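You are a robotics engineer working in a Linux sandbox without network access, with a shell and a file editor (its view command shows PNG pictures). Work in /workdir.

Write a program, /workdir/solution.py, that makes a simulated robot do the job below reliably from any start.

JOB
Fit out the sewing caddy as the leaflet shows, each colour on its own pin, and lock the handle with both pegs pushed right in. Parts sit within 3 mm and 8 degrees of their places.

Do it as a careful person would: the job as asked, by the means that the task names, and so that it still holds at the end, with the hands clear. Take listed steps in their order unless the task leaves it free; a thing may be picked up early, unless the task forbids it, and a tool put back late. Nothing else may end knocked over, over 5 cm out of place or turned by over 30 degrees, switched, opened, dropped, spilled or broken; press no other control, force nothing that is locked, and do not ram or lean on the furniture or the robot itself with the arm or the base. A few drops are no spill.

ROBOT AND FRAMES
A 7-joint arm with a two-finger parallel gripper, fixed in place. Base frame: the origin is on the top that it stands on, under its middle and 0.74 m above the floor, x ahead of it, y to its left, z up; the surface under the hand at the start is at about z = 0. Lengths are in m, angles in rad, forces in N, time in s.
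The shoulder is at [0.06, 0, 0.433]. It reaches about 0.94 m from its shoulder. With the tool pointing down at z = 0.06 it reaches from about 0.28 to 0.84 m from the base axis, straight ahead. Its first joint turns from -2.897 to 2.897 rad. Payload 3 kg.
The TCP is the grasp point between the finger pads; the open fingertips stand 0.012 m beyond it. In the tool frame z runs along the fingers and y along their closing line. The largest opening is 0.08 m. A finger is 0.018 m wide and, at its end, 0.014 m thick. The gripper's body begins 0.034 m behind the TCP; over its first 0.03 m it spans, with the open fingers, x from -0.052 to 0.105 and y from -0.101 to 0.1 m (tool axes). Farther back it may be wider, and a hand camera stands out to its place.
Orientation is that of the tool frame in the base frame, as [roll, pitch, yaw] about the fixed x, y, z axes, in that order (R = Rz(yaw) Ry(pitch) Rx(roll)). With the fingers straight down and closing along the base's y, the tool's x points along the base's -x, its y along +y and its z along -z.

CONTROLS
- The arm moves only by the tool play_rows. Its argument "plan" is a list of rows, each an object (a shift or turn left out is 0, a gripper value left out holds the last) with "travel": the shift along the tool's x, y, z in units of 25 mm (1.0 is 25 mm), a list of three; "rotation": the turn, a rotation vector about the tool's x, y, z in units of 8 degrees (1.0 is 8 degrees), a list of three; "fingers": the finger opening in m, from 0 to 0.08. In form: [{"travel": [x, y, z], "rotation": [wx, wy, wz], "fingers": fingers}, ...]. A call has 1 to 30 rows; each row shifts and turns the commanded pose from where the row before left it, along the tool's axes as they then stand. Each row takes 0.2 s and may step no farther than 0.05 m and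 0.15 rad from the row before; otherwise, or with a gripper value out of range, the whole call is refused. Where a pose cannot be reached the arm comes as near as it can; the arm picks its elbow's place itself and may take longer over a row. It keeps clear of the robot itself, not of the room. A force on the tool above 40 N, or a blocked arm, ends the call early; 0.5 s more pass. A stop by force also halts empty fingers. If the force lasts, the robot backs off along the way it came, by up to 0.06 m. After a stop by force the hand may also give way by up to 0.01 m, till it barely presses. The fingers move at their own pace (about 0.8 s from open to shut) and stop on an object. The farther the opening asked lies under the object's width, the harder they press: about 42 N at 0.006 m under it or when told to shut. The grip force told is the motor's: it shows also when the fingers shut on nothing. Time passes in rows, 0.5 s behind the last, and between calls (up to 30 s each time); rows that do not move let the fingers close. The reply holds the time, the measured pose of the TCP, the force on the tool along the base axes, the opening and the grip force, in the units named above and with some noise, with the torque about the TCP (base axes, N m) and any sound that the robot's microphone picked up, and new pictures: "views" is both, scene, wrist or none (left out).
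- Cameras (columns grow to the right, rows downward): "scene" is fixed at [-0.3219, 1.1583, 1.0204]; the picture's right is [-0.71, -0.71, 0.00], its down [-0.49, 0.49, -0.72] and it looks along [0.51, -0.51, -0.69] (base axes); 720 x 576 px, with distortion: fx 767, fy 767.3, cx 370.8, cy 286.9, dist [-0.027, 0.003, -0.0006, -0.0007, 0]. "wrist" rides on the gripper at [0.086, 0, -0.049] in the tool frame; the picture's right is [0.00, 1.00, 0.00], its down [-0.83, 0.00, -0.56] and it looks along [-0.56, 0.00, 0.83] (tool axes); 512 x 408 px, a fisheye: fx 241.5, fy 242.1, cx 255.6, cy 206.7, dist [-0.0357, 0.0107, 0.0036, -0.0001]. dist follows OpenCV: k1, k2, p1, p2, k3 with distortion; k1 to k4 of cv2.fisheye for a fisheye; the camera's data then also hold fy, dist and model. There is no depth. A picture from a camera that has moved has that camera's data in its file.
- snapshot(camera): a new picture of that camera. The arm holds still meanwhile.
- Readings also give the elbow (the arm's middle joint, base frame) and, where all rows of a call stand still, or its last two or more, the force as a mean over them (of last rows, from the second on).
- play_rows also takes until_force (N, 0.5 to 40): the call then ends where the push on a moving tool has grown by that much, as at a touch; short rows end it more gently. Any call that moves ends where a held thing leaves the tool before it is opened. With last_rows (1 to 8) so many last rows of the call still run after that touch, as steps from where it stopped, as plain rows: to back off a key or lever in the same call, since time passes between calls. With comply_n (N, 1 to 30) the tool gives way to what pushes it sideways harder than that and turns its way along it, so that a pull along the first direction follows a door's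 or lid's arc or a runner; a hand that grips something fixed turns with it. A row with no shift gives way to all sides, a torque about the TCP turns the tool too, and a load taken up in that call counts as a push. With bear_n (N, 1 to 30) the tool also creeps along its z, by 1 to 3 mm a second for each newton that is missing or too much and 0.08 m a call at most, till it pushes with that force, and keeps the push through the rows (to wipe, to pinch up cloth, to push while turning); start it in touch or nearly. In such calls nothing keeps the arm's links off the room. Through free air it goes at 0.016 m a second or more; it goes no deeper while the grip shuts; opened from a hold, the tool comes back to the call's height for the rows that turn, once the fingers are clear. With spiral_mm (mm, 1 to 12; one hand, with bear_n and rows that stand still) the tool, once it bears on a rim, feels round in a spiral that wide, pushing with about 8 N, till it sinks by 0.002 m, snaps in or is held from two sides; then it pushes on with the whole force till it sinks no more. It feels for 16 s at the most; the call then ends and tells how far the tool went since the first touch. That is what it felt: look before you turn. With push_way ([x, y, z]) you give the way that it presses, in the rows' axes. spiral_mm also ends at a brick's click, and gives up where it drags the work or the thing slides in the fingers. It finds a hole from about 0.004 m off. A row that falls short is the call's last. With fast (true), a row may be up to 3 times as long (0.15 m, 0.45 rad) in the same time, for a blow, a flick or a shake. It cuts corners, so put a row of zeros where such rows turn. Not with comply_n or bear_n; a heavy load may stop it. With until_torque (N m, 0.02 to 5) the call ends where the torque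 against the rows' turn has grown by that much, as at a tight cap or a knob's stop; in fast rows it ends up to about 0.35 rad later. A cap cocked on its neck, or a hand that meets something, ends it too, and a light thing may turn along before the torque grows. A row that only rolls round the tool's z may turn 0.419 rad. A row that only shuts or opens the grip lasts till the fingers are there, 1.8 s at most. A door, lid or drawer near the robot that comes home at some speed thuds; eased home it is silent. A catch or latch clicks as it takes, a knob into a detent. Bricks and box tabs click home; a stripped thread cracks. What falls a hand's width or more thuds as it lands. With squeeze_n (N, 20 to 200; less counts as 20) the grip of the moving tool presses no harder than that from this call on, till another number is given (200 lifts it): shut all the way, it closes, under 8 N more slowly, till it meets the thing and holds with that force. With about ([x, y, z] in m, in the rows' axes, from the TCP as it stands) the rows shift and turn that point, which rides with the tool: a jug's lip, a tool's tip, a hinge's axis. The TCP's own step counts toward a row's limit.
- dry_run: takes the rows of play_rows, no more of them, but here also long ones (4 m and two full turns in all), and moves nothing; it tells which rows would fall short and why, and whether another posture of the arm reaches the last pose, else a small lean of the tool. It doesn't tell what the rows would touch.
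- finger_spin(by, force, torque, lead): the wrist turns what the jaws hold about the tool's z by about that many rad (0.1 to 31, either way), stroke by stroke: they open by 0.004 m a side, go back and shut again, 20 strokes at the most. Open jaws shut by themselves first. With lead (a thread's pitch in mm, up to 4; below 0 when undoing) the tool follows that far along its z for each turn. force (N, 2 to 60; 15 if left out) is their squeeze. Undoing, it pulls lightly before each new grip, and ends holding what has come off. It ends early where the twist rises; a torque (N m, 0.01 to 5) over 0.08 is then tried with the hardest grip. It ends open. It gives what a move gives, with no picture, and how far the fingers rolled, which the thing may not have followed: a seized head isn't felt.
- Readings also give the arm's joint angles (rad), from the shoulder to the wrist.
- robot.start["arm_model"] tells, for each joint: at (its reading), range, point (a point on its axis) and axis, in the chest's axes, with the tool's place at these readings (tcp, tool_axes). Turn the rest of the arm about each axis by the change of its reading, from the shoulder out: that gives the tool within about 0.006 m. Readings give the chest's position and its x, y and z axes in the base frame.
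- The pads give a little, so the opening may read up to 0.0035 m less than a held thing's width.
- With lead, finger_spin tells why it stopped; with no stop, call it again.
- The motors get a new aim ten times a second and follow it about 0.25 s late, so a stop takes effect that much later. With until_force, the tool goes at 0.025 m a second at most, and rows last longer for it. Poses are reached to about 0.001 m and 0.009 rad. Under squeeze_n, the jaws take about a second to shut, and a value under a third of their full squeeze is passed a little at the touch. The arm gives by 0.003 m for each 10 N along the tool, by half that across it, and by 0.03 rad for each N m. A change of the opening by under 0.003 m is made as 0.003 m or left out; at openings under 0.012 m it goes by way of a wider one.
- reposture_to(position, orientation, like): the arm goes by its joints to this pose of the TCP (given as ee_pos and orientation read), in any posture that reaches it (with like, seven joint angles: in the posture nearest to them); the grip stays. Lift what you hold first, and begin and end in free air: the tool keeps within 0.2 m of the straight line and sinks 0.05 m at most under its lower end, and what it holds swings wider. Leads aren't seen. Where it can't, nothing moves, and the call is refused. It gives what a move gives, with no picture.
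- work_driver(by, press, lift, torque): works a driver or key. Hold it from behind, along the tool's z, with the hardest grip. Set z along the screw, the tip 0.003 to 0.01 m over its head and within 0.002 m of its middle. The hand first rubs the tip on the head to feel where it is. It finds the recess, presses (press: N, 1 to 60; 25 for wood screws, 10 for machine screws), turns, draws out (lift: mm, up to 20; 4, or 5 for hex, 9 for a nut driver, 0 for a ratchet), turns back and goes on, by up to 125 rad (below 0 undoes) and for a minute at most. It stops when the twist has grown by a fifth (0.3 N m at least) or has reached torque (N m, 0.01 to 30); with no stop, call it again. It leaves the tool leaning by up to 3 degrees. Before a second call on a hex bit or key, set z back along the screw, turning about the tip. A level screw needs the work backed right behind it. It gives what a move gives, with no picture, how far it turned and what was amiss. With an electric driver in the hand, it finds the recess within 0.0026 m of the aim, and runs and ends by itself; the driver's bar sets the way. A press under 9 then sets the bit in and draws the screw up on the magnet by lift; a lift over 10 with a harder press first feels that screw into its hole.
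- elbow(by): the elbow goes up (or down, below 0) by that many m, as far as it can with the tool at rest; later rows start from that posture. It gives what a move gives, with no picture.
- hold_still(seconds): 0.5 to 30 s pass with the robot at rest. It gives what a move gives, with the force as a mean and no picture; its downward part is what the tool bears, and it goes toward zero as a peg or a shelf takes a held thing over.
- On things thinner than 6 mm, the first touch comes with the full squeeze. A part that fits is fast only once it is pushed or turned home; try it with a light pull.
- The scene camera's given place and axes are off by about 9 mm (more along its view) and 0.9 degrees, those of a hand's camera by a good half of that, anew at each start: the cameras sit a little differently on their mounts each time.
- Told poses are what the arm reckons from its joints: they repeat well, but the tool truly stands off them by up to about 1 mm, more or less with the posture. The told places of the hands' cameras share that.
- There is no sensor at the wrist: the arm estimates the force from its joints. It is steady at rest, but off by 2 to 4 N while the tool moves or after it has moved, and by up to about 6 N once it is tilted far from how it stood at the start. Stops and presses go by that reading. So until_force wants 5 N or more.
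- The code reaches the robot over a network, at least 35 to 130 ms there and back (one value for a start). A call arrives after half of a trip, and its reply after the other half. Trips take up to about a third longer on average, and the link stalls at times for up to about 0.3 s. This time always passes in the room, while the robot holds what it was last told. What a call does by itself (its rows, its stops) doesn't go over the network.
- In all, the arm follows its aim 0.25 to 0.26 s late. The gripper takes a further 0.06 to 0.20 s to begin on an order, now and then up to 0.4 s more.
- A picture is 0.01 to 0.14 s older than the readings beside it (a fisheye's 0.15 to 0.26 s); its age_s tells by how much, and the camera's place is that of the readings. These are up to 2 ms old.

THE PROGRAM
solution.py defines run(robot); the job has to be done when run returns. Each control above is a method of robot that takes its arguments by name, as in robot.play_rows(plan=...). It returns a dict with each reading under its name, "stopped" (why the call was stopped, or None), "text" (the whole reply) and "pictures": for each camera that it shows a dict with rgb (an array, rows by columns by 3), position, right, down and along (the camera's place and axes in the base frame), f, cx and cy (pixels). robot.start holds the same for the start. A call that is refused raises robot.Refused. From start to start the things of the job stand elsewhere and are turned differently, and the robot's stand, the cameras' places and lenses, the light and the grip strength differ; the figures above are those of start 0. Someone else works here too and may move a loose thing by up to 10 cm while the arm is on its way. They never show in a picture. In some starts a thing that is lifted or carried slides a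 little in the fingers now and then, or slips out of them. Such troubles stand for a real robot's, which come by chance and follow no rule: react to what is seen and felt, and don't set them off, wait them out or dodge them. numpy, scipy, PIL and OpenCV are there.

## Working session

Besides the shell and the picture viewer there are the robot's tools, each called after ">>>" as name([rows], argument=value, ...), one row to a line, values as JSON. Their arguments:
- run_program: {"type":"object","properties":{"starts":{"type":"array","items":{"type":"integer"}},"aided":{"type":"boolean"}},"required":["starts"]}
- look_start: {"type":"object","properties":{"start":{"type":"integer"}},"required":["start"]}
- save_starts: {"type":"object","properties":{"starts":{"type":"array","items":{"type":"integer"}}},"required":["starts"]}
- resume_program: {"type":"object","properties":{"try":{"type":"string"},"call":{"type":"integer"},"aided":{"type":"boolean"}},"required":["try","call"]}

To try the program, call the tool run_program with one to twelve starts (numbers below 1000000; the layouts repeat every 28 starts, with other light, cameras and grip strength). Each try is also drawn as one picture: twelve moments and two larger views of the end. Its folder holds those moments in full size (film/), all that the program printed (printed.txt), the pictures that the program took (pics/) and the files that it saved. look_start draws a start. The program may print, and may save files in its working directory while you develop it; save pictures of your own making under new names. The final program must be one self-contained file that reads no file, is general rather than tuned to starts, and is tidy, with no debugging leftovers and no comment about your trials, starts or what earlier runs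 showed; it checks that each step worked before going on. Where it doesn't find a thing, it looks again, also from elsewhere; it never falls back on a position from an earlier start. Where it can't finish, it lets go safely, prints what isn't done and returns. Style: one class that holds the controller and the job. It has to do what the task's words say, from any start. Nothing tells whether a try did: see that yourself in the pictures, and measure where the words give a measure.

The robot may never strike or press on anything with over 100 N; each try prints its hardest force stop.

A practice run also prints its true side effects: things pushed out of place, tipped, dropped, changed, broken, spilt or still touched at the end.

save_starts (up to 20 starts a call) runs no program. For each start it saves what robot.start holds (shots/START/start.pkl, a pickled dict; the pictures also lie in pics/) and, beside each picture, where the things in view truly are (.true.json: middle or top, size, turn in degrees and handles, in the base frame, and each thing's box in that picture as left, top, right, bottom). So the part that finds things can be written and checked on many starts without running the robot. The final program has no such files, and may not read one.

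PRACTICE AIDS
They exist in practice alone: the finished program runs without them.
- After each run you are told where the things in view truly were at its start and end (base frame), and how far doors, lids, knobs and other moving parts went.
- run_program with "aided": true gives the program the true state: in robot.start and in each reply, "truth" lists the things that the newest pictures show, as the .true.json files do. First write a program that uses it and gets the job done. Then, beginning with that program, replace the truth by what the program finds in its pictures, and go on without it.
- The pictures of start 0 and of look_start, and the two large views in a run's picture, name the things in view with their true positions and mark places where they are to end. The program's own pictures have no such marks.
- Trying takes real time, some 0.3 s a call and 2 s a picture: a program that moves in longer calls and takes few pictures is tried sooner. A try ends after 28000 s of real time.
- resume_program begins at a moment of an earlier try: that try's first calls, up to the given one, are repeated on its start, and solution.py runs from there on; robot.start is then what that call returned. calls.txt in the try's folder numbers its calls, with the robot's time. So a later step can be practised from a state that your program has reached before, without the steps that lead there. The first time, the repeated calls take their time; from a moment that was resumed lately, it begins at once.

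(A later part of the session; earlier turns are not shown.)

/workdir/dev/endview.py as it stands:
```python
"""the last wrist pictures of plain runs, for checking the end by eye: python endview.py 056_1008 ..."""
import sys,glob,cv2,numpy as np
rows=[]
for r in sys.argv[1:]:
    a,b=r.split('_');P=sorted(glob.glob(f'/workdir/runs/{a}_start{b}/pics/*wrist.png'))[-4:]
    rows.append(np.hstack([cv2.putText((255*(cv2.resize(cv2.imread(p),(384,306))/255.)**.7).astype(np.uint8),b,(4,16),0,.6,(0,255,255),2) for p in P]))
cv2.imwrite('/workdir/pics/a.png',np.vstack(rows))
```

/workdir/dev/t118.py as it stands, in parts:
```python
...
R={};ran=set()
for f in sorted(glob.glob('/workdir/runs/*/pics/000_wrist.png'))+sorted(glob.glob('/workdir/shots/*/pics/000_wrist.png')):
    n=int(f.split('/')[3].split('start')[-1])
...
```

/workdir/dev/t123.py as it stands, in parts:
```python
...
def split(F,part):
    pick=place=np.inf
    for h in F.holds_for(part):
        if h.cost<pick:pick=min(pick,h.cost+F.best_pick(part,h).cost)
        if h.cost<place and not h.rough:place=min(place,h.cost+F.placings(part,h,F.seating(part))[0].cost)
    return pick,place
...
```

```bash
cd /workdir/dev; ./mk.sh; awk 'length>120{print FILENAME": "FNR}' ../solution.py; python - <<'E'
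import ast,re,collections
s=open('/workdir/solution.py').read();t=ast.parse(s)
names=[n.name for n in ast.walk(t) if isinstance(n,ast.FunctionDef)]+[x.id for n in t.body if isinstance(n,ast.Assign) for tt in n.targets for x in ast.walk(tt) if isinstance(x,ast.Name)]
print('unused:',[n for n in names if len(re.findall(r'\b'+n+r'\b',s))<2])
print('classes:',[n.name for n in t.body if isinstance(n,ast.ClassDef)])
print([l for l in s.split('\n') if 'print(' in l])
E
python -m pyflakes ../solution.py 2>&1 | head -5; cat src/10_geometry.py src/40_fit.py
```

```text
1809 ../solution.py
unused: ['__init__']
classes: ['CaddyFitter']
['                print(f"Trying again: {mishap}.")', '            print(f"Giving up: {mishap}.")', '        print(f"Not fitted: {\', \'.join(left)}." if left else "The caddy is fitted out and its handle locked.")']
python3.13: No module named pyflakes
def require(condition, otherwise):
    if not condition:
        raise RuntimeError(otherwise)


# ---------------------------------------------------------------- poses

def pose(rotation=np.eye(3), place=(0, 0, 0)):
    matrix = np.eye(4)
    matrix[:3, :3], matrix[:3, 3] = rotation, place
    return matrix


def shift(x=0.0, y=0.0, z=0.0):
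    return pose(place=(x, y, z))


def turn(axis, angle):
    return pose(Rotation.from_euler(axis, angle).as_matrix())


def twist(vector):
    """The pose of a shift (first three numbers) and a rotation vector."""
    return pose(Rotation.from_rotvec(vector[3:]).as_matrix(), vector[:3])


def untwist(matrix):
    return np.r_[matrix[:3, 3], Rotation.from_matrix(matrix[:3, :3]).as_rotvec()]


def inverse(matrix):
    return np.linalg.inv(matrix)


def apply(matrix, points):
    """Points moved by one pose, or by each of a stack of poses."""
    place = matrix[:3, 3] if matrix.ndim == 2 else matrix[..., None, :3, 3]
    return np.asarray(points) @ np.swapaxes(matrix[..., :3, :3], -1, -2) + place


def unit(vector):
    return vector / (norm(vector, axis=-1, keepdims=True) + 1e-12)


def along(axis, place):
    """A pose at the place with its z along the axis and its y level."""
    z = unit(np.asarray(axis, float))
    y = unit(np.cross(UP, z)) if abs(z[2]) < 0.99999 else np.array([0.0, 1.0, 0.0])
    return pose(np.c_[np.cross(y, z), y, z], place)


def gap(one, other):
    """The distance and the angle between two poses."""
    step = untwist(inverse(one) @ other)
    return norm(step[:3]), norm(step[3:])


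def blend(one, other, share):
    return one @ twist(untwist(inverse(one) @ other) * share)


def slant(axis, other=(0, 0, 1)):
    return np.arccos(np.clip(np.dot(axis, other), -1, 1))


def tilt_cost(tools):
    tilt = slant(-tools[..., :3, 2])
    return np.where(tilt < 75 * DEG, (tilt / (30 * DEG)) ** 2, np.inf)


def levers(frame, points, slopes):
    """How values with these slopes at the points change as the points shift and turn with the frame."""
    slopes = slopes @ frame[:3, :3]
    return np.c_[slopes, np.cross(apply(inverse(frame), points), slopes)]


# ---------------------------------------------------------------- shapes

def box(x0, x1, y0, y1, z0, z1, colour):
    return "box", np.array([sorted((x0, x1)), sorted((y0, y1)), sorted((z0, z1))]).T * MM, colour


def lathe(profile, x=0.0, y=0.0):
    """A turned piece: rows of radius, height and the colour up to that point."""
    return "lathe", np.array([(x, y) + row[:2] for row in profile]) * MM, [row[2] for row in profile[1:]]


def solid(*pieces):
    """Gathers boxes and turned pieces (given in mm) into one shape."""
    boxes = [piece for piece in pieces if piece[0] == "box"]
    lathes = [piece for piece in pieces if piece[0] == "lathe"]
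    cones = [np.c_[rows[:-1], rows[1:, 2:]] for _, rows, _ in lathes]
    hulls = [corners for _, corners, _ in boxes]
    drums = [(*rows[0, :2], rows[:, 2].max(), rows[:, 3].min(), rows[:, 3].max()) for _, rows, _ in lathes]
    ends = np.array(hulls + [[(x - r, y - r, z0), (x + r, y + r, z1)] for x, y, r, z0, z1 in drums])
    low, high = ends[:, 0].min(0), ends[:, 1].max(0)
    return Shape(np.array(hulls).reshape(-1, 2, 3), np.vstack(cones + [np.zeros((0, 6))]),
                 [piece[1:] for piece in lathes], np.array(drums).reshape(-1, 5),
                 [piece[2] for piece in boxes] + [colour for piece in lathes for colour in piece[2]],
                 (low + high) / 2, norm(high - low) / 2)


def cast(shape, where, eye, rays):
    """How far each ray from the eye goes till it meets the shape, and which face that is."""
    eye, rays = apply(inverse(where), eye), rays @ where[:3, :3]
    depth, face = np.full(len(rays), np.inf), np.full(len(rays), -1)
    aim = shape.middle - eye
    near = np.flatnonzero(norm(aim - rays * np.maximum(rays @ aim, 0)[:, None], axis=1) < shape.radius)
    if not len(near):
        return depth, face
    rays = np.where(np.abs(rays[near]) < 1e-4, 1e-4, rays[near])
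    ends = (shape.boxes - eye)[None] / rays[:, None, None]
    enter, leave = ends.min(2).max(2), ends.max(2).min(2)
    hits = [np.where((enter < leave) & (enter > 0), enter, np.inf)]
    x, y, r0, z0, r1, z1 = shape.cones.T
    t0, dt = (z0 - eye[2]) / rays[:, 2:], (z1 - z0) / rays[:, 2:]
    ax, ay = eye[0] - x + t0 * rays[:, :1], eye[1] - y + t0 * rays[:, 1:2]
    bx, by = dt * rays[:, :1], dt * rays[:, 1:2]
    a, b = bx * bx + by * by - (r1 - r0) ** 2, ax * bx + ay * by - r0 * (r1 - r0)
    with np.errstate(invalid="ignore", divide="ignore"):
        root = np.sqrt(b * b - a * (ax * ax + ay * ay - r0 * r0))
        share = np.array([(-b - root) / a, (-b + root) / a])
        t = t0 + share * dt
        hits.append(np.where((share >= 0) & (share <= 1) & (t > 0), t, np.inf).min(0))
    hits = np.hstack(hits)
    depth[near] = hits.min(1)
    face[near] = np.where(np.isfinite(depth[near]), hits.argmin(1), -1)
    return depth, face


def mirrored(shape, where, points, faces, rays):
    """The rays as the faces of a turned shape throw them back at these points."""
    _, _, r0, z0, r1, z1 = shape.cones[faces].T
    radial = unit(apply(inverse(where), points)[:, :2])
    normals = unit(np.c_[radial * (z1 - z0)[:, None], r0 - r1]) @ where[:3, :3].T
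    return rays - 2 * normals * (rays * normals).sum(1, keepdims=True)


def distance(shape, where, points, within=0.05):
    """Signed distance of the points from the shape, up to a limit; turned pieces count as full drums."""
    flat, middle = points.reshape(-1, 3), apply(where, shape.middle)
    least = np.full(len(flat), within)
    near = np.flatnonzero(np.einsum("ni,ni->n", flat - middle, flat - middle) < (shape.radius + within) ** 2)
    x, y, z = apply(inverse(where), flat[near]).T
    offsets = [[np.abs(v - (low + high) / 2) - (high - low) / 2 for v, (low, high) in zip((x, y, z), corners.T)]
               for corners in shape.boxes]
    offsets += [[np.hypot(x - x0, y - y0) - r, np.abs(z - (z0 + z1) / 2) - (z1 - z0) / 2]
                for x0, y0, r, z0, z1 in shape.drums]
    least[near] = np.min([norm(np.maximum(d, 0), axis=0) + np.minimum(np.max(d, 0), 0) for d in offsets], 0)
    return np.minimum(least, within).reshape(points.shape[:-1])


def spread(length, spacing):
    count = max(1, int(round(length / spacing)))
    return (np.arange(count)[:, None] + 0.5) / count


def skin(shape, spacing):
    """Points all over the shape's faces, edges included."""
    patches = []
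    for corners in shape.boxes:
        ticks = [np.linspace(low, high, int(np.ceil((high - low) / spacing)) + 1) for low, high in corners.T]
        grid = np.stack(np.meshgrid(*ticks), -1).reshape(-1, 3)
        patches.append(grid[((grid == corners[0]) | (grid == corners[1])).any(1)])
    for x, y, r0, z0, r1, z1 in shape.cones:
        rings = np.linspace((r0, z0), (r1, z1), int(np.ceil(np.hypot(r1 - r0, z1 - z0) / spacing)) + 1)
        rings = [(r, z, 2 * np.pi * spread(2 * np.pi * r, spacing)) for r, z in rings]
        patches.append(np.vstack([np.c_[x + r * np.cos(a), y + r * np.sin(a), z + 0 * a] for r, z, a in rings]))
    return np.vstack(patches)


def creased(shape, points, tangents):
    """Which points on the edges of a shape's boxes are no mere seam between two flush boxes."""
    u, v = np.roll(tangents, 1, 1), np.roll(tangents, 2, 1)
    around = (points + 0.1 * MM * np.array([u + v, u - v, v - u, -u - v]))[:, :, None]
    return ((around > shape.boxes[:, 0]) & (around < shape.boxes[:, 1])).all(3).any(2).sum(0) % 2 == 1


def outline(shape, where, eye, spacing):
    """Points and directions of the shape's creases and contours as seen from the eye (shape's frame)."""
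    eye = apply(inverse(where), eye)
    points, tangents = [np.zeros((0, 3))], [np.zeros((0, 3))]

    def line(start, end):
        shares = spread(norm(end - start), spacing)
        points.append(start + shares * (end - start))
        tangents.append(np.tile(unit(end - start), (len(shares), 1)))

    for corners in shape.boxes:
        for axis in range(3):
            u, v = (axis + 1) % 3, (axis + 2) % 3
            for i, j in ((0, 0), (0, 1), (1, 0), (1, 1)):
                faces_eye = (eye[u] > corners[i, u]) == i or (eye[v] > corners[j, v]) == j
                if faces_eye and corners[1, axis] - corners[0, axis] > spacing / 2:
                    ends = corners.copy()
                    ends[:, u], ends[:, v] = corners[i, u], corners[j, v]
                    line(*ends)
    points, tangents = np.vstack(points), np.vstack(tangents)
    real = creased(shape, points, tangents)
    points, tangents = [points[real]], [tangents[real]]
    for rows, colours in shape.lathes:
        centre, r, z = np.r_[rows[0, :2], 0], rows[:, 2], rows[:, 3]
        away, bearing = np.hypot(*(eye - centre)[:2]) + 1e-9, np.arctan2(*(eye - centre)[1::-1])
        steps = unit(np.c_[np.diff(r), np.diff(z)])
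        for k, (dr, dz) in enumerate(steps):
            cosine = (r[k] + dr / dz * (eye[2] - z[k])) / away if dz > 0.01 else 2
            if abs(cosine) < 1 and np.hypot(r[k + 1] - r[k], z[k + 1] - z[k]) > spacing / 3:
                for angle in bearing + np.arccos(cosine) * np.array([1, -1]):
                    radial = np.array([np.cos(angle), np.sin(angle), 0])
                    line(centre + r[k] * radial + z[k] * UP, centre + r[k + 1] * radial + z[k + 1] * UP)
        for k in np.flatnonzero(r > 0):
            angles = 2 * np.pi * spread(2 * np.pi * r[k], spacing)[:, 0]
            before, after = max(k - 1, 0), min(k, len(steps) - 1)
            facing = [dz * (away * np.cos(angles - bearing) - r[k]) > dr * (eye[2] - z[k])
                      for dr, dz in steps[[before, after]]]
            crease = before == after or steps[before] @ steps[after] < 0.75 or colours[before] != colours[after]
            angles = angles[facing[0] | facing[1] if crease else facing[0] != facing[1]]
            points.append(centre + np.c_[r[k] * np.cos(angles), r[k] * np.sin(angles), z[k] + 0 * angles])
            tangents.append(np.c_[-np.sin(angles), np.cos(angles), 0 * angles])
    return np.vstack(points), np.vstack(tangents)


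# ---------------------------------------------------------------- lenses

def told_camera(picture):
    axes = Rotation.from_matrix(np.transpose([picture["right"], picture["down"], picture["along"]]))
    return pose(axes.as_matrix(), picture["position"])


def project(lens, camera, points):
    """Pixels of points for a camera at the given pose."""
    x, y, z = np.moveaxis((points - camera[:3, 3]) @ camera[:3, :3], -1, 0)
    k, radius = lens["dist"], np.hypot(x, y) + 1e-12
    if lens["model"] == "fisheye":
        angle = np.arctan2(radius, z)
        scale = angle * np.polyval([*k[3::-1], 1], angle * angle) / radius
    else:
        z = np.maximum(z, 0.3 * radius + 1e-6)
        scale = np.polyval([k[4], k[1], k[0], 1], (radius / z) ** 2) / z
    return np.stack([lens["cx"] + lens["f"] * scale * x, lens["cy"] + lens["fy"] * scale * y], -1)


def sample(image, pixels):
    """The image's values at any array of pixels."""
    flat = pixels.reshape(-1, 2).astype(np.float32)
    padded = np.resize(flat, (len(flat) // 1024 + 1, 1024, 2)) if len(flat) else np.zeros((1, 1, 2), np.float32)
    values = cv2.remap(image, padded, None, cv2.INTER_LINEAR, borderMode=cv2.BORDER_REPLICATE)
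    return values.reshape(-1, *image.shape[2:])[:len(flat)].reshape(pixels.shape[:-1] + image.shape[2:])


    # ------------------------------------------------------------ seeing

    def view_of(self, picture, on_hand=True):
        """Prepares a picture. For the hand's camera, its told place and the tool's reading are averaged."""
        light = cv2.GaussianBlur((picture["rgb"].astype(np.float32) / 255) ** GAMMA, (0, 0), 0.6)
        tool = blend(self.tool, told_camera(picture) @ inverse(self.told_mount), 0.5) if on_hand else self.tool
        tones = tones_of(light)
        if on_hand not in self.tints:
            self.tints[on_hand] = mat_tone(tones)
        return SimpleNamespace(
            lens=picture, light=light, tones=tones - self.tints[on_hand], grain=grain_of(light), on_hand=on_hand,
            tool=tool, opening=self.opening, nudge=np.zeros(6),
            slack=slack(0.2, 0.2, 0.07, 0.07) if on_hand else slack(10, 15, 1, 1))

    def look(self):
        """A picture of the hand's camera, taken at rest."""
        self.lead([self.aim] * 2, views="wrist")
        return self.view_of(self.reply["pictures"]["wrist"])

    def camera(self, view):
        return (view.tool @ self.mount if view.on_hand else told_camera(view.lens)) @ twist(view.nudge)

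    @staticmethod
    def placed(item, view):
        return view.tool @ item.pose if item.held else item.pose

    def in_sight(self, points, view):
        """Which points lie in the picture and behind no known thing."""
        camera, lens = self.camera(view), view.lens
        pixels, eye = project(lens, camera, points), camera[:3, 3]
        seen = ((pixels > 4) & (pixels < np.array(view.light.shape[1::-1]) - 5)).all(1)
        if view.on_hand:
            seen &= norm(pixels - (lens["cx"], lens["cy"]), axis=1) < 1.01 * lens["f"]
        screens = [(other.shape, self.placed(other, view)) for other in self.things
                   if other.pose is not None and other is not self.table and other is not self.rests]
        for shape, where in screens + [(BODY, view.tool), (fingers(view.opening), view.tool)]:
            rays = points[seen] - eye
            seen[seen] = cast(shape, where, eye, unit(rays))[0] > norm(rays, axis=1) - 1.5 * MM
        return seen

    def edges(self, item, view, spacing=3.5):
        """The visible points and directions of a thing's outline, about `spacing` pixels apart."""
        if item is self.caddy:
            self.follow_caddy()
        where, eye = self.placed(item, view), self.camera(view)[:3, 3]
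        away = max(norm(apply(where, item.shape.middle) - eye), 1.2 * item.shape.radius)
        points, tangents = outline(item.shape, where, eye, spacing * away / view.lens["f"])
        points = apply(where, points)
        seen = self.in_sight(points, view)
        return points[seen], tangents[seen] @ where[:3, :3].T

    def match(self, view, camera, points, tangents, reach):
        """Finds the best edge within `reach` pixels across each outline point.

        Gives how far it is, how that changes as the point moves, and how much it is to be trusted.
        """
        pixels = project(view.lens, camera, points)
        spans = (project(view.lens, camera, points[:, None] + 1e-6 * np.eye(3)) - pixels[:, None]) / 1e-6
        ways = unit((spans * tangents[..., None]).sum(1))
        normals = ways[:, ::-1] * (1, -1)
        ticks = np.arange(-reach - 1, reach + 1.01, 0.5)
        lines = pixels[:, None] + ticks[:, None] * normals[:, None]
        profile = sum(sample(view.light, lines + side * ways[:, None]) for side in (-1.2, 0, 1.2)) / 3
        profile /= (profile.mean((1, 2), keepdims=True) + 0.003) ** 0.7
        slope = norm(profile[:, 2:] - profile[:, :-2], axis=2)
        before, peak, after = slope[:, :-2], slope[:, 1:-1], slope[:, 2:]
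        merit = peak * (peak >= before) * (peak > after) * np.exp(-2 * (ticks[2:-2] / reach) ** 2)
        best = np.arange(len(points)), merit.argmax(1)
        between = 0.25 * (before - after)[best] / ((before - 2 * peak + after)[best] - 1e-9)
        offsets = ticks[2:-2][best[1]] + np.clip(between, -0.5, 0.5)
        trust = np.clip((peak[best] - 0.04) / 0.16, 0, 1) * (merit[best] > 0) / (1 + (4 * offsets / reach) ** 2)
        return offsets, (spans * normals[:, None]).sum(2), trust

    def refine(self, slacks, views, reaches=(4, 3, 2, 1.5), calibrate=False):
        """Fits things, given as pairs with their slack, to the edges in the views.

        With `calibrate`, the place of the hand's camera is fitted too, helped by the finger pads.
        """
        sigma = np.concatenate([given for _, given in slacks] + [view.slack for view in views]
                               + [slack(6, 8, 0.7, 0.7) if calibrate else FIXED])
        moved = np.array([np.zeros(6) for _ in slacks] + [view.nudge for view in views] + [np.zeros(6)])
        for reach in reaches:
            normal, pull = np.diag(sigma ** -2), -moved.ravel() / sigma ** 2
            pivots = [pose(place=apply(item.pose, item.shape.middle) * (not item.held)) for item, _ in slacks]
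            for j, view in enumerate(views, len(slacks)):
                marks = [(*self.edges(item, view), i, item.held) for i, (item, _) in enumerate(slacks)]
                if calibrate and view.on_hand:
                    points, tangents = pad_edges(view.opening)
                    marks.append((apply(view.tool, points), tangents @ view.tool[:3, :3].T, None, True))
                for points, tangents, i, held in marks:
                    camera = view.tool @ self.mount if held and view.on_hand else self.camera(view)
                    offsets, slopes, trust = self.match(view, camera, points, tangents, reach)
                    jacobian = np.zeros((len(points), len(moved), 6))
                    if i is not None:
                        jacobian[:, i] = levers(view.tool @ pivots[i] if held else pivots[i], points, slopes)
                    jacobian[:, j] = -levers(camera, points, slopes) * (not held)
                    jacobian[:, -1] = -levers(camera, points, slopes) * view.on_hand
                    jacobian = jacobian.reshape(-1, len(sigma))
                    normal += jacobian.T @ (jacobian * trust[:, None])
                    pull += jacobian.T @ (trust * offsets)
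            steps = np.linalg.solve(normal, pull).reshape(-1, 6)
            moved += steps
            for (item, _), pivot, step in zip(slacks, pivots, steps):
                item.pose = pivot @ twist(step) @ inverse(pivot) @ item.pose
            for view, nudge in zip(views, moved[len(slacks):]):
                view.nudge = nudge.copy()
            self.mount = self.mount @ twist(steps[-1])
```

```bash
cd /workdir/dev; cp -r src /tmp/src_ctx14b; cp ../solution.py /tmp/plain_058.py
```

```text
(no output)
```

>>> run_program(starts=[1010,1011,1012,1013,1014,1015,1016,1017])

```text
start 1010: the program ran to its end; ended at 1500 s after 610 calls; force stops 0; side effects: none; picture: runs/058_start1010/film.png
truly, at the start (base frame, m): sewing caddy middle [0.49, -0.228, 0.042], turned -180.0 degrees; long divider middle [0.49, -0.383, 0.027], turned -180.0 degrees; cross divider middle [0.765, -0.323, 0.027], turned -90.0 degrees; cross divider middle [0.705, -0.323, 0.027], turned -90.0 degrees; red cotton reel middle [0.203, -0.305, 0.035], turned 85.0 degrees; orange cotton reel middle [0.291, -0.134, 0.035], turned 165.0 degrees; yellow cotton reel middle [0.215, -0.389, 0.035], turned -180.0 degrees; green cotton reel middle [0.269, -0.338, 0.035], turned 141.0 degrees; blue cotton reel middle [0.215, -0.239, 0.035], turned -180.0 degrees; purple cotton reel middle [0.28, -0.389, 0.035], turned -180.0 degrees; wound bobbin middle [0.15, -0.244, 0.015], turned -180.0 degrees; pincushion middle [0.175, -0.164, 0.038], turned -180.0 degrees; needle case middle [0.15, -0.379, 0.046], turned -180.0 degrees; steel thimble middle [0.15, -0.309, 0.021], turned -180.0 degrees; carrying handle middle [0.828, -0.278, 0.072], turned -90.0 degrees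; locking peg middle [0.727, -0.084, 0.009], turned 65.0 degrees
truly, at the end (base frame, m): sewing caddy middle [0.49, -0.228, 0.042], turned -180.0 degrees; long divider middle [0.49, -0.228, 0.047], turned -180.0 degrees; cross divider middle [0.532, -0.228, 0.047], turned 90.0 degrees; cross divider middle [0.448, -0.228, 0.047], turned -90.0 degrees; red cotton reel middle [0.593, -0.27, 0.055], turned 161.0 degrees; orange cotton reel middle [0.554, -0.271, 0.055], turned -165.0 degrees; yellow cotton reel middle [0.509, -0.271, 0.055], turned -180.0 degrees; green cotton reel middle [0.472, -0.271, 0.055], turned -144.0 degrees; blue cotton reel middle [0.427, -0.271, 0.055], turned -120.0 degrees; purple cotton reel middle [0.388, -0.271, 0.055], turned -120.0 degrees; wound bobbin middle [0.408, -0.186, 0.065], turned -75.0 degrees; pincushion middle [0.574, -0.186, 0.058], turned -74.0 degrees; needle case middle [0.508, -0.186, 0.066], turned -45.0 degrees; steel thimble middle [0.47, -0.187, 0.067], turned 61.0 degrees; carrying handle middle [0.49, -0.228, 0.088], turned 0.0 degrees; locking peg middle [0.638, -0.227, 0.045], turned 0.0 degrees
Trying again: there is no clear way for the arm.
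Trying again: the peg slipped out of the fingers.
The caddy is fitted out and its handle locked.

start 1011: the program ran to its end; ended at 1101 s after 290 calls; force stops 0; side effects: none; picture: runs/058_start1011/film.png
truly, at the start (base frame, m): sewing caddy middle [0.278, 0.5, 0.042], turned -90.0 degrees; long divider middle [0.433, 0.5, 0.027], turned -90.0 degrees; cross divider middle [0.373, 0.775, 0.027], turned 0.0 degrees; cross divider middle [0.373, 0.715, 0.027], turned 0.0 degrees; red cotton reel middle [0.338, 0.248, 0.035], turned -179.0 degrees; orange cotton reel middle [0.093, 0.266, 0.026], turned 37.0 degrees; yellow cotton reel middle [0.439, 0.21, 0.035], turned -28.0 degrees; green cotton reel middle [0.285, 0.312, 0.035], turned 175.0 degrees; blue cotton reel middle [0.288, 0.225, 0.035], turned -90.0 degrees; purple cotton reel middle [0.433, 0.332, 0.035], turned -35.0 degrees; wound bobbin middle [0.385, 0.175, 0.015], turned 65.0 degrees; pincushion middle [0.213, 0.185, 0.038], turned -90.0 degrees; needle case middle [0.336, 0.199, 0.046], turned -55.0 degrees; steel thimble middle [0.337, 0.141, 0.021], turned 171.0 degrees; carrying handle middle [0.328, 0.838, 0.072], turned 0.0 degrees; locking peg middle [0.108, 0.732, 0.009], turned -17.0 degrees
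truly, at the end (base frame, m): sewing caddy middle [0.278, 0.5, 0.042], turned -90.0 degrees; long divider middle [0.278, 0.5, 0.047], turned -90.0 degrees; cross divider middle [0.373, 0.775, 0.027], turned 0.0 degrees; cross divider middle [0.279, 0.458, 0.047], turned 180.0 degrees; red cotton reel middle [0.338, 0.248, 0.035], turned -179.0 degrees; orange cotton reel middle [0.093, 0.266, 0.026], turned 37.0 degrees; yellow cotton reel middle [0.439, 0.21, 0.035], turned -28.0 degrees; green cotton reel middle [0.285, 0.312, 0.035], turned 175.0 degrees; blue cotton reel middle [0.288, 0.225, 0.035], turned -90.0 degrees; purple cotton reel middle [0.433, 0.332, 0.035], turned -35.0 degrees; wound bobbin middle [0.385, 0.175, 0.015], turned 65.0 degrees; pincushion middle [0.213, 0.185, 0.038], turned -90.0 degrees; needle case middle [0.336, 0.199, 0.046], turned -55.0 degrees; steel thimble middle [0.337, 0.141, 0.021], turned 171.0 degrees; carrying handle middle [0.328, 0.846, 0.072], turned 0.0 degrees; locking peg middle [0.108, 0.732, 0.009], turned -17.0 degrees
Trying again: the handle slipped out of the fingers.
Trying again: there is no way to grasp the cross divider.
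Trying again: there is no way to grasp the cross divider.
Trying again: there is no way to grasp the cross divider.
Trying again: there is no way to grasp the cross divider.
Trying again: there is no way to grasp the cross divider.
Trying again: there is no way to grasp the cross divider.
Trying again: there is no way to grasp the cross divider.
Trying again: there is no way to grasp the cross divider.
Trying again: there is no way to grasp the cross divider.
Trying again: there is no way to grasp the cross divider.
Trying again: there is no way to grasp the cross divider.
Trying again: there is no way to grasp the cross divider.
Trying again: there is no way to grasp the cross divider.
Trying again: there is no way to grasp the cross divider.
Trying again: there is no way to grasp the cross divider.
Giving up: no attempt is left.
Not fitted: cross divider, red reel, orange reel, yellow reel, green reel, blue reel, purple reel, pincushion, thimble, needle case, bobbin, handle, peg, peg.

start 1012: the program ran to its end; ended at 1620 s after 640 calls; force stops 0; side effects: none; picture: runs/058_start1012/film.png
truly, at the start (base frame, m): sewing caddy middle [0.278, 0.5, 0.042], turned -90.0 degrees; long divider middle [0.433, 0.5, 0.027], turned -90.0 degrees; cross divider middle [0.373, 0.775, 0.027], turned 0.0 degrees; cross divider middle [0.373, 0.715, 0.027], turned 0.0 degrees; red cotton reel middle [0.337, 0.22, 0.035], turned 27.0 degrees; orange cotton reel middle [0.075, 0.283, 0.026], turned 78.0 degrees; yellow cotton reel middle [0.438, 0.225, 0.035], turned -90.0 degrees; green cotton reel middle [0.363, 0.29, 0.035], turned -90.0 degrees; blue cotton reel middle [0.361, 0.161, 0.035], turned 135.0 degrees; purple cotton reel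 middle [0.416, 0.305, 0.035], turned 7.0 degrees; wound bobbin middle [0.262, 0.238, 0.015], turned 13.0 degrees; pincushion middle [0.213, 0.185, 0.038], turned -90.0 degrees; needle case middle [0.428, 0.16, 0.046], turned -90.0 degrees; steel thimble middle [0.384, 0.213, 0.021], turned -34.0 degrees; carrying handle middle [0.328, 0.838, 0.072], turned 0.0 degrees; locking peg middle [0.19, 0.755, 0.018], turned 12.0 degrees
truly, at the end (base frame, m): sewing caddy middle [0.277, 0.499, 0.042], turned -90.0 degrees; long divider middle [0.278, 0.499, 0.047], turned -90.0 degrees; cross divider middle [0.278, 0.541, 0.047], turned 0.0 degrees; cross divider middle [0.278, 0.456, 0.047], turned -180.0 degrees; red cotton reel middle [0.319, 0.601, 0.055], turned -168.0 degrees; orange cotton reel middle [0.32, 0.562, 0.055], turned -101.0 degrees; yellow cotton reel middle [0.32, 0.518, 0.055], turned -104.0 degrees; green cotton reel middle [0.32, 0.48, 0.055], turned -31.0 degrees; blue cotton reel middle [0.321, 0.435, 0.055], turned -179.0 degrees; purple cotton reel middle [0.321, 0.397, 0.055], turned 67.0 degrees; wound bobbin middle [0.236, 0.416, 0.065], turned -139.0 degrees; pincushion middle [0.236, 0.582, 0.058], turned 0.0 degrees; needle case middle [0.235, 0.516, 0.066], turned -74.0 degrees; steel thimble middle [0.236, 0.478, 0.067], turned -109.0 degrees; carrying handle middle [0.277, 0.498, 0.088], turned -90.0 degrees; locking peg middle [0.276, 0.646, 0.045], turned 90.0 degrees
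Trying again: the cross divider slipped out of the fingers.
Trying again: the bobbin did not come between the fingers.
The caddy is fitted out and its handle locked.

start 1013: the program ran to its end; ended at 1646 s after 640 calls; force stops 0; side effects: none; picture: runs/058_start1013/film.png
truly, at the start (base frame, m): sewing caddy middle [0.5, -0.228, 0.042], turned 180.0 degrees; long divider middle [0.5, -0.383, 0.027], turned 180.0 degrees; cross divider middle [0.775, -0.323, 0.027], turned -90.0 degrees; cross divider middle [0.715, -0.323, 0.027], turned -90.0 degrees; red cotton reel middle [0.225, -0.313, 0.035], turned 180.0 degrees; orange cotton reel middle [0.301, -0.287, 0.035], turned 100.0 degrees; yellow cotton reel middle [0.253, -0.386, 0.035], turned 131.0 degrees; green cotton reel middle [0.414, -0.032, 0.026], turned 60.0 degrees; blue cotton reel middle [0.212, -0.262, 0.035], turned 0.0 degrees; purple cotton reel middle [0.342, -0.366, 0.035], turned -166.0 degrees; wound bobbin middle [0.17, -0.249, 0.015], turned -82.0 degrees; pincushion middle [0.185, -0.163, 0.038], turned 180.0 degrees; needle case middle [0.145, -0.349, 0.046], turned 23.0 degrees; steel thimble middle [0.113, -0.254, 0.01], turned 86.0 degrees; carrying handle middle [0.838, -0.278, 0.072], turned -90.0 degrees; locking peg middle [0.722, -0.111, 0.018], turned 8.0 degrees
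truly, at the end (base frame, m): sewing caddy middle [0.5, -0.228, 0.042], turned 180.0 degrees; long divider middle [0.5, -0.228, 0.047], turned -180.0 degrees; cross divider middle [0.542, -0.229, 0.047], turned 90.0 degrees; cross divider middle [0.458, -0.229, 0.047], turned -90.0 degrees; red cotton reel middle [0.602, -0.272, 0.055], turned 90.0 degrees; orange cotton reel middle [0.564, -0.271, 0.055], turned -95.0 degrees; yellow cotton reel middle [0.519, -0.271, 0.055], turned 86.0 degrees; green cotton reel middle [0.481, -0.271, 0.055], turned 135.0 degrees; blue cotton reel middle [0.435, -0.271, 0.055], turned -149.0 degrees; purple cotton reel middle [0.398, -0.271, 0.055], turned 104.0 degrees; wound bobbin middle [0.416, -0.187, 0.066], turned 83.0 degrees; pincushion middle [0.582, -0.187, 0.058], turned -75.0 degrees; needle case middle [0.517, -0.187, 0.066], turned 173.0 degrees; steel thimble middle [0.479, -0.187, 0.067], turned 161.0 degrees; carrying handle middle [0.499, -0.229, 0.088], turned -180.0 degrees; locking peg middle [0.647, -0.228, 0.045], turned 0.0 degrees
Trying again: the peg is not in its seat.
The caddy is fitted out and its handle locked.

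start 1014: the program ran to its end; ended at 1433 s after 554 calls; force stops 0; side effects: none; picture: runs/058_start1014/film.png
truly, at the start (base frame, m): sewing caddy middle [0.534, -0.201, 0.038], turned 87.0 degrees; long divider middle [0.5, -0.383, 0.027], turned 180.0 degrees; cross divider middle [0.775, -0.323, 0.027], turned -90.0 degrees; cross divider middle [0.715, -0.323, 0.027], turned -90.0 degrees; red cotton reel middle [0.225, -0.313, 0.035], turned 180.0 degrees; orange cotton reel middle [0.275, -0.313, 0.035], turned 135.0 degrees; yellow cotton reel middle [0.211, -0.383, 0.035], turned 154.0 degrees; green cotton reel middle [0.354, -0.017, 0.026], turned 34.0 degrees; blue cotton reel middle [0.225, -0.238, 0.035], turned 180.0 degrees; purple cotton reel middle [0.279, -0.206, 0.035], turned -175.0 degrees; wound bobbin middle [0.179, -0.281, 0.015], turned 125.0 degrees; pincushion middle [0.185, -0.163, 0.038], turned 180.0 degrees; needle case middle [0.1, -0.286, 0.011], turned 95.0 degrees; carrying handle middle [0.838, -0.278, 0.072], turned -90.0 degrees; locking peg middle [0.721, -0.164, 0.026], turned 0.0 degrees; locking peg middle [0.366, -0.106, 0.012], turned 91.0 degrees
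truly, at the end (base frame, m): sewing caddy middle [0.534, -0.2, 0.038], turned 87.0 degrees; long divider middle [0.534, -0.199, 0.043], turned -93.0 degrees; cross divider middle [0.531, -0.241, 0.045], turned -3.0 degrees; cross divider middle [0.537, -0.158, 0.041], turned 177.0 degrees; red cotton reel middle [0.486, -0.299, 0.055], turned -93.0 degrees; orange cotton reel middle [0.488, -0.261, 0.053], turned -79.0 degrees; yellow cotton reel middle [0.49, -0.217, 0.052], turned -149.0 degrees; green cotton reel middle [0.493, -0.179, 0.05], turned -59.0 degrees; blue cotton reel middle [0.495, -0.134, 0.048], turned 145.0 degrees; purple cotton reel middle [0.497, -0.096, 0.047], turned 137.0 degrees; wound bobbin middle [0.581, -0.119, 0.058], turned 47.0 degrees; pincushion middle [0.572, -0.284, 0.057], turned -78.0 degrees; needle case middle [0.575, -0.22, 0.063], turned 123.0 degrees; steel thimble middle [0.577, -0.181, 0.062], turned 34.0 degrees; carrying handle middle [0.534, -0.199, 0.084], turned -93.0 degrees; locking peg middle [0.526, -0.348, 0.047], turned -93.0 degrees
Trying again: there is no clear way for the arm.
The caddy is fitted out and its handle locked.

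start 1015: the program ran to its end; ended at 2253 s after 738 calls; force stops 0; side effects: none; picture: runs/058_start1015/film.png
truly, at the start (base frame, m): sewing caddy middle [0.278, 0.35, 0.042], turned -90.0 degrees; long divider middle [0.433, 0.35, 0.027], turned -90.0 degrees; cross divider middle [0.373, 0.625, 0.027], turned 0.0 degrees; cross divider middle [0.373, 0.565, 0.027], turned 0.0 degrees; red cotton reel middle [0.394, 0.074, 0.035], turned -1.0 degrees; orange cotton reel middle [0.261, 0.157, 0.035], turned 83.0 degrees; yellow cotton reel middle [0.438, 0.075, 0.035], turned -90.0 degrees; green cotton reel middle [0.363, 0.14, 0.035], turned -90.0 degrees; blue cotton reel middle [0.288, 0.075, 0.035], turned -90.0 degrees; purple cotton reel middle [0.438, 0.14, 0.035], turned -90.0 degrees; wound bobbin middle [0.348, 0.068, 0.015], turned 115.0 degrees; pincushion middle [0.307, -0.024, 0.034], turned -50.0 degrees; needle case middle [0.428, 0.01, 0.046], turned -90.0 degrees; steel thimble middle [0.395, -0.033, 0.01], turned -9.0 degrees; carrying handle middle [0.328, 0.688, 0.072], turned 0.0 degrees; locking peg middle [0.12, 0.579, 0.009], turned 121.0 degrees
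truly, at the end (base frame, m): sewing caddy middle [0.278, 0.387, 0.042], turned -90.0 degrees; long divider middle [0.278, 0.387, 0.047], turned -90.0 degrees; cross divider middle [0.279, 0.429, 0.047], turned 0.0 degrees; cross divider middle [0.278, 0.345, 0.047], turned 0.0 degrees; red cotton reel middle [0.321, 0.489, 0.055], turned -94.0 degrees; orange cotton reel middle [0.321, 0.45, 0.055], turned 127.0 degrees; yellow cotton reel middle [0.321, 0.406, 0.055], turned -104.0 degrees; green cotton reel middle [0.321, 0.368, 0.055], turned -31.0 degrees; blue cotton reel middle [0.321, 0.323, 0.055], turned -14.0 degrees; purple cotton reel middle [0.321, 0.284, 0.055], turned -46.0 degrees; wound bobbin middle [0.237, 0.305, 0.065], turned 161.0 degrees; pincushion middle [0.237, 0.469, 0.058], turned -19.0 degrees; needle case middle [0.236, 0.404, 0.066], turned 60.0 degrees; steel thimble middle [0.237, 0.366, 0.067], turned -164.0 degrees; carrying handle middle [0.278, 0.386, 0.088], turned -90.0 degrees; locking peg middle [0.12, 0.579, 0.009], turned 121.0 degrees
Trying again: there is no way to grasp the peg.
Trying again: there is no way to grasp the peg.
Trying again: there is no way to grasp the peg.
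Trying again: there is no way to grasp the peg.
Trying again: there is no way to grasp the peg.
Trying again: there is no way to grasp the peg.
Trying again: there is no way to grasp the peg.
Trying again: there is no way to grasp the peg.
Trying again: there is no way to grasp the peg.
Trying again: there is no way to grasp the peg.
Trying again: there is no way to grasp the peg.
Trying again: there is no way to grasp the peg.
Trying again: there is no way to grasp the peg.
Giving up: no attempt is left.
Not fitted: peg, peg.

start 1016: the program ran to its end; ended at 1301 s after 536 calls; force stops 0; side effects: none; picture: runs/058_start1016/film.png
truly, at the start (base frame, m): sewing caddy middle [0.5, -0.228, 0.042], turned 180.0 degrees; long divider middle [0.5, -0.383, 0.027], turned 180.0 degrees; cross divider middle [0.775, -0.323, 0.027], turned -90.0 degrees; cross divider middle [0.715, -0.323, 0.027], turned -90.0 degrees; red cotton reel middle [0.107, -0.256, 0.015], turned 89.0 degrees; orange cotton reel middle [0.307, -0.176, 0.035], turned 9.0 degrees; yellow cotton reel middle [0.247, -0.356, 0.035], turned -84.0 degrees; green cotton reel middle [0.304, -0.335, 0.035], turned 153.0 degrees; blue cotton reel middle [0.239, -0.269, 0.035], turned -99.0 degrees; purple cotton reel middle [0.29, -0.388, 0.035], turned 180.0 degrees; wound bobbin middle [0.184, -0.259, 0.015], turned -165.0 degrees; pincushion middle [0.185, -0.163, 0.038], turned 180.0 degrees; needle case middle [0.165, -0.33, 0.046], turned -27.0 degrees; steel thimble middle [0.169, -0.22, 0.021], turned 4.0 degrees; carrying handle middle [0.838, -0.278, 0.072], turned -90.0 degrees; locking peg middle [0.737, -0.113, 0.018], turned 17.0 degrees
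truly, at the end (base frame, m): sewing caddy middle [0.499, -0.228, 0.042], turned 180.0 degrees; long divider middle [0.498, -0.228, 0.047], turned 180.0 degrees; cross divider middle [0.541, -0.229, 0.047], turned 90.0 degrees; cross divider middle [0.457, -0.228, 0.047], turned -90.0 degrees; red cotton reel middle [0.602, -0.271, 0.055], turned 96.0 degrees; orange cotton reel middle [0.563, -0.271, 0.055], turned -141.0 degrees; yellow cotton reel middle [0.518, -0.271, 0.055], turned -10.0 degrees; green cotton reel middle [0.48, -0.271, 0.055], turned -132.0 degrees; blue cotton reel middle [0.434, -0.272, 0.055], turned -12.0 degrees; purple cotton reel middle [0.397, -0.271, 0.055], turned -86.0 degrees; wound bobbin middle [0.416, -0.186, 0.067], turned -180.0 degrees; pincushion middle [0.581, -0.186, 0.058], turned -75.0 degrees; needle case middle [0.517, -0.186, 0.066], turned -177.0 degrees; steel thimble middle [0.479, -0.186, 0.067], turned 64.0 degrees; carrying handle middle [0.498, -0.228, 0.088], turned 0.0 degrees; locking peg middle [0.646, -0.228, 0.045], turned 0.0 degrees
The caddy is fitted out and its handle locked.

start 1017: the program ran to its end; ended at 1672 s after 653 calls; force stops 0; side effects: none; picture: runs/058_start1017/film.png
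truly, at the start (base frame, m): sewing caddy middle [0.278, 0.5, 0.042], turned -90.0 degrees; long divider middle [0.433, 0.5, 0.027], turned -90.0 degrees; cross divider middle [0.373, 0.775, 0.027], turned 0.0 degrees; cross divider middle [0.373, 0.715, 0.027], turned 0.0 degrees; red cotton reel middle [0.29, 0.147, 0.035], turned -164.0 degrees; orange cotton reel middle [0.051, 0.383, 0.026], turned 115.0 degrees; yellow cotton reel middle [0.438, 0.225, 0.035], turned -90.0 degrees; green cotton reel middle [0.273, 0.29, 0.035], turned 159.0 degrees; blue cotton reel middle [0.315, 0.219, 0.035], turned -23.0 degrees; purple cotton reel middle [0.45, 0.335, 0.035], turned -6.0 degrees; wound bobbin middle [0.263, 0.201, 0.015], turned 149.0 degrees; pincushion middle [0.213, 0.185, 0.038], turned -90.0 degrees; needle case middle [0.394, 0.165, 0.046], turned -7.0 degrees; steel thimble middle [0.342, 0.172, 0.021], turned 19.0 degrees; carrying handle middle [0.328, 0.838, 0.072], turned 0.0 degrees; locking peg middle [0.214, 0.721, 0.026], turned 90.0 degrees
truly, at the end (base frame, m): sewing caddy middle [0.278, 0.502, 0.042], turned -90.0 degrees; long divider middle [0.278, 0.502, 0.047], turned -90.0 degrees; cross divider middle [0.278, 0.544, 0.047], turned -180.0 degrees; cross divider middle [0.278, 0.459, 0.047], turned -180.0 degrees; red cotton reel middle [0.32, 0.604, 0.055], turned -74.0 degrees; orange cotton reel middle [0.321, 0.565, 0.055], turned 114.0 degrees; yellow cotton reel middle [0.321, 0.521, 0.055], turned 56.0 degrees; green cotton reel middle [0.321, 0.483, 0.055], turned -52.0 degrees; blue cotton reel middle [0.321, 0.438, 0.055], turned 21.0 degrees; purple cotton reel middle [0.321, 0.4, 0.055], turned 55.0 degrees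; wound bobbin middle [0.236, 0.418, 0.065], turned -46.0 degrees; pincushion middle [0.235, 0.585, 0.058], turned 0.0 degrees; needle case middle [0.236, 0.52, 0.066], turned -110.0 degrees; steel thimble middle [0.235, 0.48, 0.067], turned -101.0 degrees; carrying handle middle [0.278, 0.501, 0.088], turned -90.0 degrees; locking peg middle [0.278, 0.649, 0.045], turned 90.0 degrees
Trying again: the red reel cannot be got at.
Trying again: the yellow reel slipped out of the fingers.
Trying again: the peg slipped out of the fingers.
The caddy is fitted out and its handle locked.
```

>>> save_starts(starts=[1011,1015])

```text
shots/1011: start.pkl, pics/000_scene.true.json, pics/000_wrist.true.json
shots/1015: start.pkl, pics/000_scene.true.json, pics/000_wrist.true.json
```

```bash
cd /workdir/dev; for r in 1011 1015; do ls ../runs/058_start$r/pics | grep png | tr '\n' ' ' | sed 's/_wrist.png//g' | cut -c1-1200; echo; done; cat ../runs/058_start1015/pics/$(ls ../runs/058_start1015/pics | grep json | sed -n 5p); python endview.py 058_1011 058_1015
```

```text
000_scene.png 000 004 008 013 018 023 028 033 037 041 045 050 061 064 072 075 080 091 093 100 104 109 121 124 128 133 137 140 143 148 151 155 158 163 166 169 173 179 182 185 189 194 197 200 203 210 213 216 219 225 228 231 234 240 243 246 249 254 257 260 263 269 272 275 278 283 286 289 292 298 301 304 307 312 315 318 321 327 330 333 336 

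000_scene.png 000 004 008 013 018 023 028 033 037 041 046 057 060 068 072 077 087 089 096 100 105 114 124 127 131 134 139 148 150 157 160 165 174 176 181 187 196 198 204 209 218 220 225 231 240 242 247 253 261 263 269 274 283 285 290 296 299 303 306 312 320 322 328 333 336 340 343 349 357 367 370 373 376 380 389 391 396 401 404 408 411 415 423 425 431 436 444 446 454 458 461 464 467 472 480 482 488 492 497 501 505 513 517 521 529 533 537 545 549 553 561 565 569 577 581 585 592 597 601 608 612 616 624 628 632 646 649 652 655 659 663 668 681 684 687 690 695 699 703 710 714 718 726 730 734 741 745 749 763 766 769 772 776 780 784 792 796 800 

{"position": [0.2823, 0.5001, 0.2449], "right": [0.7068, 0.6667, -0.2364], "down": [0.6847, -0.5609, 0.4654], "along": [0.1777, -0.4909, -0.853], "f": 241.5, "cx": 255.6, "cy": 206.7, "fy": 242.1, "dist": [-0.0357, 0.0107, 0.0036, -0.0001], "model": "fisheye", "age_s": 0.2}
```

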